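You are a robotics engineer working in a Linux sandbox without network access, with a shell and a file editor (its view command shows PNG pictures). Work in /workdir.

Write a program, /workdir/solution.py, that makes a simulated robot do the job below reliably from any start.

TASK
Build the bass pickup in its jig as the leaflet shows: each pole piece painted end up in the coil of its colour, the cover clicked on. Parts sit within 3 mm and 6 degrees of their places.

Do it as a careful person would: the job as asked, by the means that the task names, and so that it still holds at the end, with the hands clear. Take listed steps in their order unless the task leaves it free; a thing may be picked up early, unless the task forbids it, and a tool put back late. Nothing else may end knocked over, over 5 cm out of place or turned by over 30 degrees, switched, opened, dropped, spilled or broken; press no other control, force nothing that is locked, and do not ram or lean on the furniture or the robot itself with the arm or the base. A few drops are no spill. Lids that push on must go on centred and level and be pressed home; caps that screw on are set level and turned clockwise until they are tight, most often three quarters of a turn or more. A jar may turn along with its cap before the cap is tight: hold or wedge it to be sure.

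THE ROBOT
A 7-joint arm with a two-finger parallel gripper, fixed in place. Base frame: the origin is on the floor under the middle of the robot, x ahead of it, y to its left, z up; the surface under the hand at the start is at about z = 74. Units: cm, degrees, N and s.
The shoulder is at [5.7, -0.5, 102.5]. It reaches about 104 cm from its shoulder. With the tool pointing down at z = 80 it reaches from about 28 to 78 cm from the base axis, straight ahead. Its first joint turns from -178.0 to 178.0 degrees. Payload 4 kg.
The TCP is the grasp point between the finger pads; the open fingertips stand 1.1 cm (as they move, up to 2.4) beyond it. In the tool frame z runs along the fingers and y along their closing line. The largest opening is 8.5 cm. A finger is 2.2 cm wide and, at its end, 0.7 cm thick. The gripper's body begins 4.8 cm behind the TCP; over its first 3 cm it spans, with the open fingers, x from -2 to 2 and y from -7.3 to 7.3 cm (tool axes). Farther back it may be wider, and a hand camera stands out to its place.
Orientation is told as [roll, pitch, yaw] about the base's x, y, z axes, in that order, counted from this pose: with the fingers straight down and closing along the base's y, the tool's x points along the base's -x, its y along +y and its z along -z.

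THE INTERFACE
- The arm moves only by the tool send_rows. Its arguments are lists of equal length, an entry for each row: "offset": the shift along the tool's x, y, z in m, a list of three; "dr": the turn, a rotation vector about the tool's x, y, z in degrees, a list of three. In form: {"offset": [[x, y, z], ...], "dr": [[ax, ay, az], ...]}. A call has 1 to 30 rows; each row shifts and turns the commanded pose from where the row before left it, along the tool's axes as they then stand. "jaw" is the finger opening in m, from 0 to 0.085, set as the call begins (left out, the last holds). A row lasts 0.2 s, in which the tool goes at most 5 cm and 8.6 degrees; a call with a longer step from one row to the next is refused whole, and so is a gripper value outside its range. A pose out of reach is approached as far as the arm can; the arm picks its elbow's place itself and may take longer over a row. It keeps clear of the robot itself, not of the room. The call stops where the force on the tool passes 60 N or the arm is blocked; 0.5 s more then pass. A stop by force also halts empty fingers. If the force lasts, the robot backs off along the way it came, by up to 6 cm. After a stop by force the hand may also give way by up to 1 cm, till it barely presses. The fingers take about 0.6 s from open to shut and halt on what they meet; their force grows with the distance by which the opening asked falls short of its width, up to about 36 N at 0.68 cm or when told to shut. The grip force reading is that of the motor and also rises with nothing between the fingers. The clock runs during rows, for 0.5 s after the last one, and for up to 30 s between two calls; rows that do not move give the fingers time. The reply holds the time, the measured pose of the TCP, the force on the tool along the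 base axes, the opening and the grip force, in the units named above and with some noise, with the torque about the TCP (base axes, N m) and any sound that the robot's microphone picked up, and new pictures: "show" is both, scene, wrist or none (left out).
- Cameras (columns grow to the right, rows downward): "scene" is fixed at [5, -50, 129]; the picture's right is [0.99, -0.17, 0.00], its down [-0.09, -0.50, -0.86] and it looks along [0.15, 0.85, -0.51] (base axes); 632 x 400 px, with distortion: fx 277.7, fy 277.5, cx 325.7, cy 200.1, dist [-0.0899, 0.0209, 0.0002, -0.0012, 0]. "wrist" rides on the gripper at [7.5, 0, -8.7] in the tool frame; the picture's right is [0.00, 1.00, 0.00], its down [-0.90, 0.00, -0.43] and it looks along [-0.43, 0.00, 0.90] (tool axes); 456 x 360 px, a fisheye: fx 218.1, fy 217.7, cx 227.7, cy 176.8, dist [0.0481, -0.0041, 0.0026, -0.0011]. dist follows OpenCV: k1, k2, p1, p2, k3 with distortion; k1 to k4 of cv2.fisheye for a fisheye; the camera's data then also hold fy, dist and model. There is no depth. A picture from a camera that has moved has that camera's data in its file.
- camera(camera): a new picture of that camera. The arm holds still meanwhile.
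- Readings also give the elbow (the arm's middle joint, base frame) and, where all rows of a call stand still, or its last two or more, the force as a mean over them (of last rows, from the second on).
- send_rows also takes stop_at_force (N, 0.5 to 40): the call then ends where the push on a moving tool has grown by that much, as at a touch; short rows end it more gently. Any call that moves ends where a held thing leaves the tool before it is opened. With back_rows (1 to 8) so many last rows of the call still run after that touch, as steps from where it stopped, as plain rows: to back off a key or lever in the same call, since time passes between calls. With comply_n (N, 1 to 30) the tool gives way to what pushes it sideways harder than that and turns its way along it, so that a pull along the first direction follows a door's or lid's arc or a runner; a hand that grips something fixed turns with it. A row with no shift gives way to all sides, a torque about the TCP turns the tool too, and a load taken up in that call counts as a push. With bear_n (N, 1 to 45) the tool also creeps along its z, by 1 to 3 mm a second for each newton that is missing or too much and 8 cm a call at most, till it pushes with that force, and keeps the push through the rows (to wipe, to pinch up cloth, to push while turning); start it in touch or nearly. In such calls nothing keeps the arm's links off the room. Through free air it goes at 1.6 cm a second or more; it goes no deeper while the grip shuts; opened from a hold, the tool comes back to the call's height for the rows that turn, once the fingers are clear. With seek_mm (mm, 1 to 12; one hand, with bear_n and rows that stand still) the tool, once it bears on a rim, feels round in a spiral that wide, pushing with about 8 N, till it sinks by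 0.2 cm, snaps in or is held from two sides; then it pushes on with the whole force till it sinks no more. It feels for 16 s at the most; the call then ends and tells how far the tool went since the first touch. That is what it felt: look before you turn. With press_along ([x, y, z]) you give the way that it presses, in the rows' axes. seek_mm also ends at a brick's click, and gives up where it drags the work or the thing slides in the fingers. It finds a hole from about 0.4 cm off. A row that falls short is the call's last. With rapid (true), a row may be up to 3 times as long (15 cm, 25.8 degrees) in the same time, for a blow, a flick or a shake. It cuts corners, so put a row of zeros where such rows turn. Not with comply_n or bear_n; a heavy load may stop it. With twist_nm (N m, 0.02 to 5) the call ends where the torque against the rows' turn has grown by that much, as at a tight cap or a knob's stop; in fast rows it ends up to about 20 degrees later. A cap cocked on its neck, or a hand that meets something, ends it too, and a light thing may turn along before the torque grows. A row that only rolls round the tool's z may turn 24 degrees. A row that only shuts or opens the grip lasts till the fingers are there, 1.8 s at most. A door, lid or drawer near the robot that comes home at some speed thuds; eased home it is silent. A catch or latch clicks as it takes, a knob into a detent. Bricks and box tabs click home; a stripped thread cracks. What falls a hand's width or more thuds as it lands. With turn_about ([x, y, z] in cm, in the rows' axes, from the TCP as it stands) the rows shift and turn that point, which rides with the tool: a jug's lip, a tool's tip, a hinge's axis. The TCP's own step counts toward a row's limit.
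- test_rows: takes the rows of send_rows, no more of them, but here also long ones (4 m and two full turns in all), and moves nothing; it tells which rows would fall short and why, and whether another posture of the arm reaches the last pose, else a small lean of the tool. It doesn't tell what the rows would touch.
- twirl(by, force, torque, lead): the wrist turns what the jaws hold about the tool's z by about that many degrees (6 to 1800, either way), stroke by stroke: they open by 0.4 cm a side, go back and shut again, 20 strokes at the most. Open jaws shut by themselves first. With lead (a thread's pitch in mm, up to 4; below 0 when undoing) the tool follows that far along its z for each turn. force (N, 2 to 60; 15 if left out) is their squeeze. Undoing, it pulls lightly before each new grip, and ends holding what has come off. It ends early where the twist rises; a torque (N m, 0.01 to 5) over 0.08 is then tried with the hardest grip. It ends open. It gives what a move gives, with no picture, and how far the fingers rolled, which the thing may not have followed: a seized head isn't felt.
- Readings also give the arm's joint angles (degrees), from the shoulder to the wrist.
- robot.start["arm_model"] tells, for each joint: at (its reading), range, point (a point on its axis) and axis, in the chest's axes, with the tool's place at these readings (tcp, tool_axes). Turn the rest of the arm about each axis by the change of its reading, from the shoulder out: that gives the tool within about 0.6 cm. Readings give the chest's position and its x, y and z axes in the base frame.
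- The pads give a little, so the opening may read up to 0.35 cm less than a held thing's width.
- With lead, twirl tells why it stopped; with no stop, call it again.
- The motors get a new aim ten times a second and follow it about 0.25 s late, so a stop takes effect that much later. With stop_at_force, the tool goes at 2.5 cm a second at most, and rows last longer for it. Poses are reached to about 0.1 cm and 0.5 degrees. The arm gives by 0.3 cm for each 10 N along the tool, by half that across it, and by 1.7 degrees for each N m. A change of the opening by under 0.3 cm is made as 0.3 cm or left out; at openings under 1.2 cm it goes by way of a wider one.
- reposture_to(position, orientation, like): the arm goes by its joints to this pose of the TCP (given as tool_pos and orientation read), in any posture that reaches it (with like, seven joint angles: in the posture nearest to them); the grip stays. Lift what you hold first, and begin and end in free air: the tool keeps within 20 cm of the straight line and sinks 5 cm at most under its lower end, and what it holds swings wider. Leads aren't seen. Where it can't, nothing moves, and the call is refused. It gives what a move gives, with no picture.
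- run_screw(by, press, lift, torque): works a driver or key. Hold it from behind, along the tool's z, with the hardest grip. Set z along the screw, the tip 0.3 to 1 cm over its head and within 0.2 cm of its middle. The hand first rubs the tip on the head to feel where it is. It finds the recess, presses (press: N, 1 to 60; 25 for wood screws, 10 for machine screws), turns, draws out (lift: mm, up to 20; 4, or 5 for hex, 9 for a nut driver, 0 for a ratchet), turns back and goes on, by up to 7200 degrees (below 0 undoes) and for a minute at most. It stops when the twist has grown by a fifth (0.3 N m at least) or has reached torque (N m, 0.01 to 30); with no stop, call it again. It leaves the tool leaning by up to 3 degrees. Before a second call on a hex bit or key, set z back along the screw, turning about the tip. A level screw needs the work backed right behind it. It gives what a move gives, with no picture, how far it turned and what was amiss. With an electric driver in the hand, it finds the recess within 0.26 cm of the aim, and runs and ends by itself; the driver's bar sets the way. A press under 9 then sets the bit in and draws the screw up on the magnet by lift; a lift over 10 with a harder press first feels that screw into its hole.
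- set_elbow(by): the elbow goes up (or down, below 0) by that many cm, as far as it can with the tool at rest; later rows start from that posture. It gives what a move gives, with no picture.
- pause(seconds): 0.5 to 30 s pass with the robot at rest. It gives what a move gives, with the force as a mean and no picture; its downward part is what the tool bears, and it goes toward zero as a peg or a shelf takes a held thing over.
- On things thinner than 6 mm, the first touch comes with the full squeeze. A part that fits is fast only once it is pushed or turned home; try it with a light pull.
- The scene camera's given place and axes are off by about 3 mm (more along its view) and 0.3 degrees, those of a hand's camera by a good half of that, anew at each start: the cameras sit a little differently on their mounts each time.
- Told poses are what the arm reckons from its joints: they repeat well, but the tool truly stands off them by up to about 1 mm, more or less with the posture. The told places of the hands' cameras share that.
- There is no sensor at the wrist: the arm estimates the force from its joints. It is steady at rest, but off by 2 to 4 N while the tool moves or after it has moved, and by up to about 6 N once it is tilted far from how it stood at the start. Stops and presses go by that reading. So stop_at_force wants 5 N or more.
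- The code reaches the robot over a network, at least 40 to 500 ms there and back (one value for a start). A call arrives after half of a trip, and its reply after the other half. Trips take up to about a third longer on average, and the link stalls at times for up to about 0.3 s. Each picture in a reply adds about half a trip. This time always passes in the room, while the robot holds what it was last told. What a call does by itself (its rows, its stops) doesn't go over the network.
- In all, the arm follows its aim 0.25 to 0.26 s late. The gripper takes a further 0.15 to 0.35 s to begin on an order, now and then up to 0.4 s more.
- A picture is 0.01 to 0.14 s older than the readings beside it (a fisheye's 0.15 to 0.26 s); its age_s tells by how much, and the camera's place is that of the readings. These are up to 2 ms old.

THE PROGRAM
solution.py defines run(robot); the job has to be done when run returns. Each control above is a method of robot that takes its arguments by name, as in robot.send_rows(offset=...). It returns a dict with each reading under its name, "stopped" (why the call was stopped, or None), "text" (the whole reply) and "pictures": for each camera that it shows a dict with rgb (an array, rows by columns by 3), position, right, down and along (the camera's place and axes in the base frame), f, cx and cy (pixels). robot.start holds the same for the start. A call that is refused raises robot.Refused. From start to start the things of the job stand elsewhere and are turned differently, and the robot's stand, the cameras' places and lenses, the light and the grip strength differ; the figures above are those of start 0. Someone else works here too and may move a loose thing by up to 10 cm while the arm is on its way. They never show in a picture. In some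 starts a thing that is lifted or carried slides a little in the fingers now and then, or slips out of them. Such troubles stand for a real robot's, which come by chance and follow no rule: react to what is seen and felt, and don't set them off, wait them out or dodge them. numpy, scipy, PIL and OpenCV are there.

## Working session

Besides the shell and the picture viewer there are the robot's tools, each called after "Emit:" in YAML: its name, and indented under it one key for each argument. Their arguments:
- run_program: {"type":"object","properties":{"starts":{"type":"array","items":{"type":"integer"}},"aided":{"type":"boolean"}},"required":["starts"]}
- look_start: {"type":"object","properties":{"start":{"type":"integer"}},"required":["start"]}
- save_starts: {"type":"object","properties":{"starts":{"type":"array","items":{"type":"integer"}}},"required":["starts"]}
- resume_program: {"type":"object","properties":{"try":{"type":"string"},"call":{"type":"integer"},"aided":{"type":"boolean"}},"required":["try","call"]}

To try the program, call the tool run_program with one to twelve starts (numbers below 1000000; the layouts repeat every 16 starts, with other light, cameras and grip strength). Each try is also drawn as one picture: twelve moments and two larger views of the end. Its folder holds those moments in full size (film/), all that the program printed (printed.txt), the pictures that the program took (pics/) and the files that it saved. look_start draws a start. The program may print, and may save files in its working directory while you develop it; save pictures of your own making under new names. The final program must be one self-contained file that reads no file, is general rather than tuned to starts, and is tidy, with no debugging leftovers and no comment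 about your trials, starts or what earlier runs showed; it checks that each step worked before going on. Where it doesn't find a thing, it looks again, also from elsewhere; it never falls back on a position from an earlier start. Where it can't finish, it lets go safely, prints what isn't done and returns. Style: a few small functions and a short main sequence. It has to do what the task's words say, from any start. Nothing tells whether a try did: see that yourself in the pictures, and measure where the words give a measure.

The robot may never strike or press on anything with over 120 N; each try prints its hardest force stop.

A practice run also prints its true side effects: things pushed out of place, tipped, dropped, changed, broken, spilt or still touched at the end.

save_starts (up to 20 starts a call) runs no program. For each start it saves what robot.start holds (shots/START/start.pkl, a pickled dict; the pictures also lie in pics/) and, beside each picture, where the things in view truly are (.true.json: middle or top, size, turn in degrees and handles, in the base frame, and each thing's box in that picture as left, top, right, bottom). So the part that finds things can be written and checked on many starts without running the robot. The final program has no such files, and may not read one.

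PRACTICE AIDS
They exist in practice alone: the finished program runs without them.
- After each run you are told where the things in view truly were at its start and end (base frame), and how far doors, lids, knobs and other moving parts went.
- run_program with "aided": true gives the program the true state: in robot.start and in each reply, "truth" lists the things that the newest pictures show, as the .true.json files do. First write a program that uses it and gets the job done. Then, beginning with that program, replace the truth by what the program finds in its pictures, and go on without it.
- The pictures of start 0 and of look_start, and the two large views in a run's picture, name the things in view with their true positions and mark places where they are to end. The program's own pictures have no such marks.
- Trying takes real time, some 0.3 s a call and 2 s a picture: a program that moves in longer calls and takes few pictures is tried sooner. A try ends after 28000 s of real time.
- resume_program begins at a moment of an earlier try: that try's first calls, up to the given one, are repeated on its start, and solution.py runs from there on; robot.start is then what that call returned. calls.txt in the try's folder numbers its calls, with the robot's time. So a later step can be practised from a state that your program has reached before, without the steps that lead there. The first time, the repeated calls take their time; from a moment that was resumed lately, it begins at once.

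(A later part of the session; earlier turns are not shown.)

```bash
cd /workdir/dev; python3 judge.py 022
```

```text
022_start96 OK 11 t=1174 calls 492 slips [(61, 'fill_coil', 0.94), (196, 'fill_coil', 0.94), (285, 'fill_coil', 0.91), (400, 'fill_coil', 0.94)] snap [(487, 20.0)] seeks 7 miss 0 ins- 0 oor 0 []
022_start97 FAIL 0 t=161 calls 61 slips [(21, 'mount_coi', 2.08)] snap [] seeks 0 miss 0 ins- 0 oor 0 red pickup coil [60.1, -13.3, 75.1] t24 red P [63.8, 25.7, 75.8] t0 red P [62.7, 13.7, 75.8] t0 red P [69.4, 21.1, 75.8] t0 red P [69.1, 17.2, 75.8] t0 blue pickup coil [63.6, -11.3, 75.6] t36 blueP [63.5, 21.7, 75.8] t0 blueP [63.1, 17.7, 75.8] t0 blueP [69.8, 25.1, 75.8] t0 blueP [68.7, 13.2, 75.8] t0 pickup cover [73.4, -17.7, 75.6] t0 ['Not finished: the blue coil does not sit on its pins\n']
022_start99 OK 11 t=1158 calls 563 slips [(106, 'fill_coil', 0.97), (213, 'fill_coil', 0.97), (300, 'fill_coil', 0.97), (389, 'fill_coil', 0.92)] snap [(558, 17.1)] seeks 5 miss 0 ins- 0 oor 0 []
022_start100 OK 11 t=883 calls 400 slips [(80, 'fill_coil', 0.96), (313, 'fill_coil', 0.96)] snap [(396, 15.7)] seeks 1 miss 2 ins- 0 oor 0 []
022_start101 OK 11 t=1020 calls 476 slips [(61, 'fill_coil', 0.92), (210, 'fill_coil', 0.96), (327, 'fill_coil', 0.96), (344, 'move_pole', 2.11)] snap [(471, 23.1)] seeks 1 miss 1 ins- 0 oor 0 []
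022_start103 FAIL 3 t=804 calls 353 slips [(64, 'fill_coil', 0.97), (142, 'fill_coil', 0.97)] snap [] seeks 0 miss 0 ins- 0 oor 0 red P [58.0, 15.0, 75.8] t0 red P [58.0, 3.0, 75.8] t0 red P [64.0, 11.0, 75.8] t0 red P [64.0, 7.0, 75.8] t0 pickup cover [67.0, -32.0, 75.6] t0 ['Not finished: a pole is missing in the blue coil\n']
```

```bash
cd /workdir/dev && cat -n sol.py | sed -n 1,470p
```

```text
     1	"""Build a bass pickup in its jig: two coils, eight pole pieces, the cover.
     2	
     3	Lengths are in cm and angles in degrees. A pose is a 4 x 4 matrix. A part's frame lies in the
     4	middle of its top face, with x along the part and z up.
     5	"""
     6	from collections import namedtuple
     7	from itertools import islice, product
     8	from operator import itemgetter
     9	
    10	import cv2
    11	import numpy as np
    12	from numpy.linalg import inv, norm
    13	from scipy.ndimage import gaussian_filter1d, map_coordinates
    14	from scipy.optimize import least_squares
    15	from scipy.spatial.transform import Rotation
    16	
    17	# tone: weights of red, green and blue under which the top face is brighter than what adjoins it.
    18	Part = namedtuple('Part', 'name size corner holes tone', defaults=((), None))
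    19	RED, BLUE, CREAM, BRASS = (1, -1.5, .5), (0, -1, 1), (.3, 1, -.7), (.5, .5, -1)
    20	POLE_X, PIN_X, ROW_Y = (-2.88, -.96, .96, 2.88), (-1.92, 1.92), 1.135
    21	POLE_WIDTH, POLE_LENGTH = .96, 2.1
    22	POLE = Part('pole', (POLE_WIDTH, POLE_WIDTH, POLE_LENGTH), POLE_WIDTH / 2)
    23	COIL_HOLES = (*((x, 0, .465) for x in POLE_X), *((x, 0, .175) for x in PIN_X))
    24	BLUE_COIL = Part('blue coil', (8.2, 2.12, 1.4), .5, COIL_HOLES, BLUE)
    25	RED_COIL = Part('red coil', (8.2, 2.12, 1.4), .5, COIL_HOLES, RED)
    26	COVER = Part('cover', (9.1, 5.1, 1.7), .4, tuple(product(POLE_X, (-ROW_Y, ROW_Y), [.52])), CREAM)
    27	PLATE = Part('base plate', (9.5, 5.52, .3), .1, (), BRASS)
    28	RACK = Part('pole rack', (17, 12, 1.5), .1, (), BRASS)
    29	# The jig's block and its four low walls: sizes, and places in the plate's frame.
    30	JIG = (((16, 11), (0, 0, -.3)), *(((6.7, .8), (0, y, .4)) for y in (-3.2, 3.2)), *(((.8, 3), (x, 0, .4)) for x in (-5.2, 5.2)))
    31	RACK_HOLES = tuple(product((-6, -2, 2, 6), (-3, 3)))
    32	GRIP_DEPTH = {BLUE_COIL: .6, RED_COIL: .55, COVER: .9}
    33	
    34	TABLE = 74.
    35	HEIGHTS = {PLATE: 2.9, RACK: 1.5, BLUE_COIL: 2.1, RED_COIL: 2.1, COVER: 2.4}  # of the top faces over the table
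    36	RACK_TOP = TABLE + 2.9
    37	CLEAR = TABLE + 9.3
    38	HOVER = 2.5
    39	SHOVE = 6
    40	SURVEYS = [((57, 0), (57, 25), (57, -25)), ((47, -35), (47, -12), (47, 12)), ((63, 35), (63, 12), (63, -12), (63, -35))]
    41	TRIES = 5
    42	TOOL_DOWN = np.diag([-1., 1., -1.])
    43	
    44	
    45	# Geometry
    46	
    47	def frame(place=(0, 0, 0), turn=(0, 0, 0)):
    48	    """The pose with this origin and this rotation vector or matrix."""
    49	    pose = np.eye(4)
    50	    pose[:3, :3] = turn if np.ndim(turn) == 2 else Rotation.from_rotvec(turn, degrees=True).as_matrix()
    51	    pose[:3, 3] = place
    52	    return pose
    53	
    54	
    55	def apply(pose, points):
    56	    return np.asarray(points, float) @ pose[:3, :3].T + pose[:3, 3]
    57	
    58	
    59	def unit(vectors):
    60	    return vectors / (norm(vectors, axis=-1, keepdims=True) + 1e-9)
    61	
    62	
    63	def grid(half, step):
    64	    ticks = np.arange(-half, half + step / 2, step)
    65	    return np.stack(np.broadcast_arrays(ticks[:, None], ticks, 0.), -1)
    66	
    67	
    68	def turn_of(pose):
    69	    return Rotation.from_matrix(pose[:3, :3]).as_rotvec(degrees=True)
    70	
    71	
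    72	def hand(place, yaw, lean=(0, 0)):
    73	    """The tool pointing down, turned by yaw and leaning toward the base's (x, y)."""
    74	    return frame(place, (lean[1], -lean[0], 0)) @ frame(turn=(0, 0, yaw)) @ frame(turn=TOOL_DOWN)
    75	
    76	
    77	def tool_pose(reply):
    78	    turn = Rotation.from_euler('xyz', reply['orientation'], degrees=True).as_matrix()
    79	    return frame(reply['tool_pos'], turn @ TOOL_DOWN)
    80	
    81	
    82	def tip_depth(opening):
    83	    """How far the fingertips stand beyond the TCP; the fingers swing on parallel links."""
    84	    return np.sqrt(5.715 ** 2 - (opening / 2 - .6) ** 2) - 3.275
    85	
    86	
    87	def finger_boxes(opening):
    88	    """The x, y and z spans, in the tool frame, of each finger's pad, backing and linkage."""
    89	    tip, side = tip_depth(opening), opening / 2
    90	    one = [((-1.1, 1.1), (side, side + .7), (tip - 3.8, tip)),
    91	           ((-.9, .9), (side, side + 1.3), (tip - 3.8, tip - .8)),
    92	           ((-1.6, 1.6), (side, side + 3.3), (-6, tip - 4.1))]
    93	    return [(x, (sign * y[0], sign * y[1]), z) for x, y, z in one for sign in (1, -1)]
    94	
    95	
    96	def face_depth(part, x, y):
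    97	    """How far these points lie inside the outline of the part's top face."""
    98	    a, b = abs(x) - part.size[0] / 2 + part.corner, abs(y) - part.size[1] / 2 + part.corner
    99	    return part.corner - np.hypot(np.maximum(a, 0), np.maximum(b, 0)) - np.minimum(np.maximum(a, b), 0)
   100	
   101	
   102	def depth_in(solids, points):
   103	    """How deep points lie in the bench or in solids, which are (part, pose) pairs."""
   104	    depths = TABLE - points[..., 2]
   105	    for part, pose in solids:
   106	        x, y, z = np.moveaxis(apply(inv(pose), points), -1, 0)
   107	        depths = np.maximum(depths, np.minimum(face_depth(part, x, y), -z))
   108	    return depths
   109	
   110	
   111	def pole_span(cosine):
   112	    """How wide a pole is in a direction that has this cosine with its axis."""
   113	    return POLE_LENGTH * abs(cosine) + POLE_WIDTH * np.sqrt(max(1 - cosine ** 2, 0))
   114	
   115	
   116	def pole_axes(axes, sight):
   117	    """For each pole, three directions: across it, away from the eye, and along it away from the eye."""
   118	    across = unit(np.cross(axes, sight))
   119	    return np.stack([across, np.cross(across, axes), axes * np.where((axes * sight).sum(1) < 0, -1, 1)[:, None]], 1)
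   120	
   121	
   122	def pole_skin(turns, lengths):
   123	    """Points on a pole's side, in the directions of pole_axes."""
   124	    turns, lengths = np.broadcast_arrays(np.radians(turns), lengths)
   125	    return np.stack([POLE_WIDTH * np.cos(turns), POLE_WIDTH * np.sin(turns), POLE_LENGTH * lengths], -1).reshape(-1, 3) / 2
   126	
   127	
   128	def rims(part):
   129	    """Points on the edges of the top face, and the directions in which they leave that face."""
   130	    x, y = np.array(part.size[:2]) / 2
   131	    if part is PLATE:  # the jig's walls mirror the plate everywhere but at its corners
   132	        xs, ys = x - np.linspace(.15, .55, 5), y - np.linspace(.15, .65, 5)
   133	    else:
   134	        xs, ys = np.arange(.15, x - part.corner, .3), np.arange(.1, y - part.corner, .2)
   135	    found = [(a * u, b * y, 0, 0, b, 0) for u, a, b in product(xs, (1, -1), (1, -1))]
   136	    found += [(a * x, b * v, 0, a, 0, 0) for v, a, b in product(ys, (1, -1), (1, -1))]
   137	    for u, v, radius in part.holes:
   138	        for turn in np.linspace(0, 2 * np.pi, 20 if radius > .3 else 8, endpoint=False):
   139	            found.append((u + radius * np.cos(turn), v + radius * np.sin(turn), 0, -np.cos(turn), -np.sin(turn), 0))
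   140	    return np.hsplit(np.array(found), 2)
   141	
   142	
   143	# Seeing
   144	
   145	class Shot:
   146	    """A picture of the hand camera, with the table's colour made a neutral 1."""
   147	
   148	    def __init__(self, reply, white, mount):
   149	        self.lens = reply['pictures']['wrist']
   150	        self.rgb = (self.lens['rgb'] / white).astype(np.float32)
   151	        self.told = frame(self.lens['position'], np.column_stack([self.lens[k] for k in ('right', 'down', 'along')]))
   152	        self.camera = self.told @ mount
   153	        self.tool = tool_pose(reply)
   154	        rows, columns = np.indices(self.rgb.shape[:2])
   155	        self.free = np.float32((np.hypot(columns - self.lens['cx'], rows - self.lens['cy']) < 1.05 * self.lens['f'])
   156	                               & (rows < self.lens['cy'] + .57 * self.lens['f']))
   157	        for box in finger_boxes(reply['width']):
   158	            corners = self.project(apply(self.tool, list(product(*box))))
   159	            cv2.fillConvexPoly(self.free, cv2.convexHull(np.int32(corners.round())), 0)
   160	
   161	    def project(self, points, camera=None):
   162	        seen = apply(inv(self.camera if camera is None else camera), points)
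   163	        radius = np.hypot(seen[..., 0], seen[..., 1]) + 1e-9
   164	        angle = np.arctan2(radius, seen[..., 2])
   165	        scale = angle * np.polyval([*self.lens['dist'][3::-1], 1], angle ** 2) / radius
   166	        return seen[..., :2] * scale[..., None] * (self.lens['f'], self.lens['fy']) + (self.lens['cx'], self.lens['cy'])
   167	
   168	    def sees(self, pixels):
   169	        return map_coordinates(self.free, pixels[..., ::-1].T, order=1).T > .99
   170	
   171	    def colours(self, points):
   172	        return cv2.remap(self.rgb, np.float32(self.project(points)), None, cv2.INTER_LINEAR)
   173	
   174	    def flatten(self, tone, plane, half, step):
   175	        """A tone as it lies on a plane: values, where they are seen, and their places on the plane."""
   176	        places = grid(half, step)
   177	        pixels = self.project(apply(plane, places))
   178	        values = cv2.remap(self.rgb @ np.float32(tone), np.float32(pixels), None, cv2.INTER_LINEAR)
   179	        return values, self.sees(pixels), places
   180	
   181	    def edges(self, tone, points, outward, up, reach):
   182	        """Where the tone falls most steeply near each point: pixels, normals and steepness."""
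   183	        pixels = self.project(points)
   184	        along = self.project(points + .01 * np.cross(up, outward)) - pixels
   185	        normals = along[:, ::-1] * (1, -1) / norm(along, axis=1)[:, None]
   186	        normals *= np.sign(((self.project(points + .01 * outward) - pixels) * normals).sum(1))[:, None]
   187	        steps = np.arange(-reach - 1, reach + 1.1, .25)
   188	        line = pixels[:, None] + steps[:, None] * normals[:, None]
   189	        profile = map_coordinates(self.rgb @ np.float32(tone), line[..., ::-1].T, order=3, mode='nearest').T
   190	        fall = -4 * gaussian_filter1d(profile, 2.5, order=1, mode='nearest')
   191	        peak = 4 + fall[:, 4:-4].argmax(1)
   192	        a, b, c = (fall[np.arange(len(peak)), peak + k] for k in (-1, 0, 1))
   193	        found = pixels + (steps[peak] + np.clip((a - c) / np.minimum(a - 2 * b + c, -1e-9), -2, 2) / 8)[:, None] * normals
   194	        return found, normals, b * (b >= np.maximum(a, c)), self.sees(pixels) & self.sees(found)
   195	
   196	
   197	def matches(shot, part, plane, reach, yaws=range(0, 180, 5)):
   198	    """How well the part's top face matches the picture at places on a plane, and at which yaw."""
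   199	    margin = 0 if part is COVER else .4 + part.size[1] / 8
   200	    step = min(part.size[1] / 10, .4)
   201	    span = round((np.hypot(*part.size[:2]) / 2 + margin) / step)
   202	    tone, seen, places = shot.flatten(part.tone, plane, reach + span * step, step)
   203	    tone = np.float32(np.maximum(tone, 0) * seen)
   204	    x, y = np.mgrid[-span:span + 1, -span:span + 1] * step
   205	    scores = []
   206	    for yaw in np.radians(yaws):
   207	        u, v = x * np.cos(yaw) + y * np.sin(yaw), y * np.cos(yaw) - x * np.sin(yaw)
   208	        depth = face_depth(part, u, v)
   209	        window = np.float32(depth > -margin)
   210	        window /= window.sum()
   211	        for hx, hy, r in part.holes:
   212	            depth = np.minimum(depth, np.hypot(u - hx, v - hy) - r)
   213	        model = np.clip(depth / step / 2 + .5, 0, 1)
   214	        model -= (model * window).sum()
   215	        model /= np.sqrt((model ** 2 * window).sum())
   216	        match, mean, square = (cv2.matchTemplate(a, np.float32(b), cv2.TM_CCORR)
   217	                               for a, b in ((tone, model * window), (tone, window), (tone ** 2, window)))
   218	        scores.append(match / np.sqrt(np.maximum(square - mean ** 2, 0) + .05 ** 2))
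   219	    return np.max(scores, 0), places[span:-span, span:-span], np.array(yaws)[np.argmax(scores, 0)]
   220	
   221	
   222	def search(shot, part, plane, reach, limit=np.inf, **options):
   223	    """The part's likeliest pose on a plane, short of x = limit, and its score from 0 to 1."""
   224	    scores, places, yaws = matches(shot, part, plane, reach, **options)
   225	    scores[apply(plane, places)[..., 0] > limit] = 0
   226	    best = np.unravel_index(scores.argmax(), scores.shape)
   227	    return plane @ frame(places[best], (0, 0, yaws[best])), scores[best]
   228	
   229	
   230	def fit(shots, part, guess, spread):
   231	    """The pose that lays the part's edges on those seen, and the share of them that agree.
   232	
   233	    spread tells how far the guess may be off: along and about the part's x, y and z.
   234	    """
   235	    points, outward = rims(part)
   236	    change = np.zeros(6)
   237	
   238	    def pose(change):
   239	        return guess @ frame(change[:3] * spread[:3], change[3:] * spread[3:])
   240	
   241	    def misses(change):
   242	        placed = apply(pose(change), points)
   243	        return np.concatenate([((shot.project(placed) - found) * normals).sum(1)
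   244	                               for shot, (found, normals, _, _) in zip(shots, edges)])
   245	
   246	    for reach in (4, 3, 2, 2):
   247	        now = pose(change)
   248	        edges = [shot.edges(part.tone, apply(now, points), outward @ now[:3, :3].T, now[:3, 2], reach) for shot in shots]
   249	        steep, seen = (np.concatenate([edge[k] for edge in edges]) for k in (2, 3))
   250	        weights = seen * np.clip(steep / .04, 0, 1)
   251	        change = least_squares(lambda c: np.r_[weights * np.arctan(misses(c) * 2 / reach) * reach, c], change).x
   252	    agree = (abs(misses(change)) < .8) & (weights > .3)
   253	    return pose(change), agree.sum() / max(seen.sum(), len(seen) / 2)
   254	
   255	
   256	def best_fit(shots, part, guesses, spread):
   257	    """The best of the fits from these guesses, and from a hole farther to either side, where a part looks much alike."""
   258	    pose = max((fit(shots, part, guess, spread) for guess in guesses), key=itemgetter(1))[0]
   259	    return max((fit(shots, part, pose @ frame((x, 0, 0)), spread) for x in (0, *PIN_X)), key=itemgetter(1))
   260	
   261	
   262	def paint(shot, tone, point):
   263	    """Above 0 where the point shows red or blue paint, as the tone asks; below 0 for bare metal."""
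   264	    colour = shot.colours(point[None, None])[0, 0]
   265	    return colour[np.argmax(tone)] / (colour.sum() + .01) - .4
   266	
   267	
   268	def dots(shot, tone, plane, reach):
   269	    """The middles of the painted pole ends that show on a plane."""
   270	    values, seen, places = shot.flatten(tone, plane, reach + .8, .05)
   271	    smooth = cv2.GaussianBlur(values, (0, 0), 2)
   272	    peaks = (smooth == cv2.dilate(smooth, np.ones((25, 25)))) & (smooth > .04)
   273	    radius = np.hypot(*np.mgrid[-16:17, -16:17]) * .05
   274	    found = []
   275	    for row, column in np.argwhere(peaks[16:-16, 16:-16]):
   276	        near = np.s_[row:row + 33, column:column + 33]
   277	        around = smooth[near][(radius > .7) & (radius < .8)]
   278	        peak, ground = smooth[near][16, 16], np.median(around)
   279	        if peak - ground > .08 and around.max() < .6 * peak + .4 * ground and seen[near][radius < .5].all():
   280	            weights = np.clip((values[near] - ground) / (peak - ground) - .4, 0, .3) * (radius < .7)
   281	            if 70 < (weights > 0).sum() < 400:
   282	                found.append(np.tensordot(weights, places[near], 2) / weights.sum())
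   283	    return [dot for dot in apply(plane, np.reshape(found, (-1, 3))) if paint(shot, tone, dot) > 0]
   284	
   285	
   286	def shows_end(shot, coil, top):
   287	    """Whether the coil's colour shows at this place about as strongly as round it, as it does not in an empty hole."""
   288	    values, _, places = shot.flatten(coil.tone, frame(top), .9, .05)
   289	    return values[norm(places, axis=-1) < .18].mean() > .6 * np.percentile(values, 75)
   290	
   291	
   292	def difference(before, after, plane):
   293	    """Where on a plane two pictures from one spot differ (above 0), agree (below 0) or do not show it (0)."""
   294	    (old, seen, _), (new, also, _) = (shot.flatten(np.eye(3), plane, 24, .15) for shot in (before, after))
   295	    seen &= also
   296	    old, new = (np.sqrt(a / np.median(a[seen]) + .02) for a in (old, new))
   297	    new -= (cv2.medianBlur(np.uint8(np.clip(128 + 400 * (new - old), 0, 255)), 35) - np.float32(128)) / 400
   298	    near = cv2.getStructuringElement(cv2.MORPH_CROSS, (3, 3))
   299	    miss = np.maximum(new - cv2.dilate(old, near) - .05, cv2.erode(old, near) - new).max(-1)  # a shadow's going is no change
   300	    return np.float32(np.clip((miss - .02) / .06, 0, 1) - .2) * seen
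   301	
   302	
   303	def pole_likeness(shot, middles, axes):
   304	    """How much the picture looks like poles with these middles and axes: lengthwise stripes in an outline."""
   305	    sight = unit(middles - shot.camera[:3, 3])
   306	    basis = pole_axes(axes, sight)
   307	    arc, lengths = np.array([20, 45, 75, 105, 135, 160]), np.linspace(-.85, .85, 7)
   308	    outline, ahead = (middles[:, None] + np.r_[pole_skin([[0], [180]], lengths + k / 99), pole_skin([k - arc, k + arc], [[1], [-1]])] @ basis
   309	                      for k in (0, 1))
   310	    normals = unit(np.cross(sight[:, None], ahead - outline))
   311	    inner, outer = (np.sqrt(shot.colours(outline + step * normals) + .02) for step in (-.07, .07))
   312	    skin = np.sqrt(shot.colours(middles[:, None] + pole_skin(np.linspace(-140, -40, 7)[:, None], lengths) @ basis) + .02)
   313	    skin = skin.reshape(-1, 7, 7, 3)
   314	    edges, stripes, blots = (np.tanh(norm(steps, axis=-1) / .1).reshape(len(axes), -1).mean(1)
   315	                             for steps in (outer - inner, np.diff(skin.mean(2), axis=1), np.diff(skin, axis=2) / 2))
   316	    return edges + stripes / 2 - blots
   317	
   318	
   319	def fit_pole(shots, guess, solids):
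   320	    """The middle and the axis of the pole that best fits the pictures and rests on something, and its score."""
   321	    random = np.random.default_rng(0)
   322	    tries = np.c_[guess + .45 * random.normal(size=(4000, 3)), random.normal(size=(4000, 3)) * np.tile([(1, 1, 1), (1, 1, 0)], (2000, 1))]
   323	    for spread in .25 * .75 ** np.arange(10):
   324	        middles, axes = tries[:, :3], unit(tries[:, 3:])
   325	        skin = middles[:, None] + pole_skin(np.arange(0, 360, 45)[:, None], np.linspace(-1, 1, 4)) @ pole_axes(axes, (0, .001, 1))
   326	        scores = np.mean([pole_likeness(shot, middles, axes) for shot in shots], 0)
   327	        scores -= .3 * np.minimum(abs(depth_in(solids, skin).max(1)), 1) + .15 * norm((middles - guess)[:, :2], axis=1) ** 2
   328	        best = np.c_[middles, axes][np.argsort(-scores)[:60]]
   329	        tries = np.r_[best, np.repeat(best, 10, 0) + spread * random.normal(size=(600, 6))]
   330	    return best[0, :3], best[0, 3:], scores.max()
   331	
   332	
   333	# Moving
   334	
   335	class Unfinished(Exception):
   336	    """A step of the job could not be done."""
   337	
   338	
   339	def yaw_and_lean(tool):
   340	    """The inverse of hand()."""
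   341	    axis = tool[:3, 2]
   342	    sideways = max(norm(axis[:2]), 1e-9)
   343	    lean = axis[:2] / sideways * np.degrees(np.arctan2(sideways, -axis[2]))
   344	    return np.r_[-turn_of(inv(hand((0, 0, 0), 0, lean)) @ tool)[2] % 360, lean]
   345	
   346	
   347	def raised(pose, by):
   348	    return frame((0, 0, by)) @ pose
   349	
   350	
   351	def lifted(tool):
   352	    """The tool straight above, at the height at which it and its load clear the work."""
   353	    return raised(tool, max(CLEAR - tool[2, 3], 0))
   354	
   355	
   356	class Arm:
   357	    """The robot, with the pose that it was last told and the hand camera's calibration."""
   358	
   359	    def __init__(self, robot):
   360	        self.robot, self.reply = robot, robot.start
   361	        self.aim = self.pose
   362	        self.shoulder = np.add(robot.start['chest position'], (6, 0, 0))
   363	        self.white, self.mount, self.heard = None, np.eye(4), ''
   364	
   365	    @property
   366	    def pose(self):
   367	        return tool_pose(self.reply)
   368	
   369	    @property
   370	    def opening(self):
   371	        return self.reply['width']
   372	
   373	    @property
   374	    def stopped(self):
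   375	        return bool(self.reply['stopped']) or 'out of reach' in self.reply['text']
   376	
   377	    def holds(self, part):
   378	        return self.opening > part.size[1] - .45
   379	
   380	    def reaches(self, tool):
   381	        return norm(apply(tool, (0, 0, -30.95)) - self.shoulder) < 72.3
   382	
   383	    def outward(self, point):
   384	        return unit((point - self.shoulder)[:2])
   385	
   386	    def home(self):
   387	        """Take up a posture with the elbow up and all joints far from their ends."""
   388	        place = (50, 0, TABLE + 26)
   389	        self.move(raised(self.aim, max(place[2] - self.aim[2, 3], 0)))
   390	        try:
   391	            self.reply = self.robot.reposture_to(position=place, orientation=[0, 0, 180], like=[0, 25, 0, 80, 0, 75, 0])
   392	        except self.robot.Refused as reason:
   393	            print('Going on in the present posture:', reason)
   394	        self.aim = self.pose
   395	
   396	    def move(self, goal, step=4., rest=0, **options):
   397	        """Go straight to a pose, never turning through yaw 0. Tells whether the arm was stopped."""
   398	        start, end = (np.r_[pose[:3, 3], yaw_and_lean(pose)] for pose in (self.aim, goal))
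   399	        way = end - start
   400	        count = int(max(norm(way[:3]) / step, norm(way[3:]) / 7)) + 1
   401	        shares = np.minimum(np.arange(count + rest + 1) / count, 1)
   402	        for first in range(0, count + rest, 30):
   403	            poses = [hand(point[:3], point[3], point[4:]) for point in start + shares[first:first + 31, None] * way]
   404	            rows = [inv(a) @ b for a, b in zip(poses, poses[1:])]
   405	            self.reply = self.robot.send_rows(offset=[(row[:3, 3] / 100).tolist() for row in rows],
   406	                                              dr=[turn_of(row).tolist() for row in rows], **options)
   407	            self.aim = poses[-1]
   408	            self.heard += str(self.reply.get('heard', ''))
   409	            if self.stopped or 'bear_n' in options:
   410	                self.aim = self.pose
   411	                if "row's line" in self.reply['text'] and norm(way[3:]) < .01:
   412	                    along = unit(way[:3])
   413	                    self.aim = frame(start[:3] + along * (along @ (self.pose[:3, 3] - start[:3])), goal[:3, :3])
   414	                break
   415	        return self.stopped
   416	
   417	    def travel(self, goal, **options):
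   418	        """Go to a pose, over the work and not through it."""
   419	        for pose in (self.aim, goal):
   420	            if pose[2, 3] < CLEAR - .1 and norm((goal - self.aim)[:2, 3]) > .5 and self.move(lifted(pose)):
   421	                return True
   422	        return self.move(goal, **options)
   423	
   424	    def jaws(self, opening):
   425	        self.move(self.aim, rest=3, jaw=opening / 100)
   426	
   427	    def look(self, goal, opening=None):
   428	        """Go to a pose and take a picture there."""
   429	        self.travel(goal, rest=2, show='wrist', **({'jaw': opening / 100} if opening else {}))
   430	        if 'wrist' not in self.reply['pictures']:
   431	            self.move(self.aim, rest=2, show='wrist')
   432	        drift = inv(self.aim) @ self.pose
   433	        self.aim = self.aim @ frame(.4 * drift[:3, 3], .4 * turn_of(drift))
   434	        if self.white is None:
   435	            self.white = np.median(self.reply['pictures']['wrist']['rgb'][40:300, 60:400], axis=(0, 1))
   436	        return Shot(self.reply, self.white, self.mount)
   437	
   438	    def view(self, point, yaw, ahead=5., above=7.):
   439	        """Look at a point that lies below the fingers, toward the camera; leans out if it is far."""
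   440	        poses = [hand(point, yaw, self.outward(point) * lean) @ frame((-ahead, 0, -above)) for lean in range(0, 46, 2)]
   441	        return self.look(next(filter(self.reaches, poses), poses[-1]), 8.5)
   442	
   443	
   444	# Finding things
   445	
   446	def overview(arm, places, spots):
   447	    """Look down on the bench from these spots, and note where the things show best."""
   448	    shots = [arm.look(hand((*spot, TABLE + 20), 180, (20, 0)), 8.5) for spot in spots]
   449	    for part, height in HEIGHTS.items():
   450	        if part in places and (part is PLATE or is_seated(places, part)):
   451	            continue
   452	        found = [search(shot, part, frame((*shot.camera[:2, 3], TABLE + height)), 24, far_end(places)) for shot in shots]
   453	        pose, score = max(found, key=itemgetter(1))
   454	        if score > (.85 if part is PLATE else .5):
   455	            places[part] = pose
   456	
   457	
   458	def locate(arm, places, part, measure):
   459	    """Measure a thing where it was last seen; if that fails, look over the bench for it and try again."""
   460	    for spots in [()] + SURVEYS:
   461	        if spots:
   462	            overview(arm, places, spots)
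   463	        pose = measure(arm, places, part) if part in places else None
   464	        if pose is not None:
   465	            places[part] = pose
   466	            return pose
   467	        places.pop(part, None)
   468	    raise Unfinished(f'the {part.name} was not found')
   469	
   470	
```

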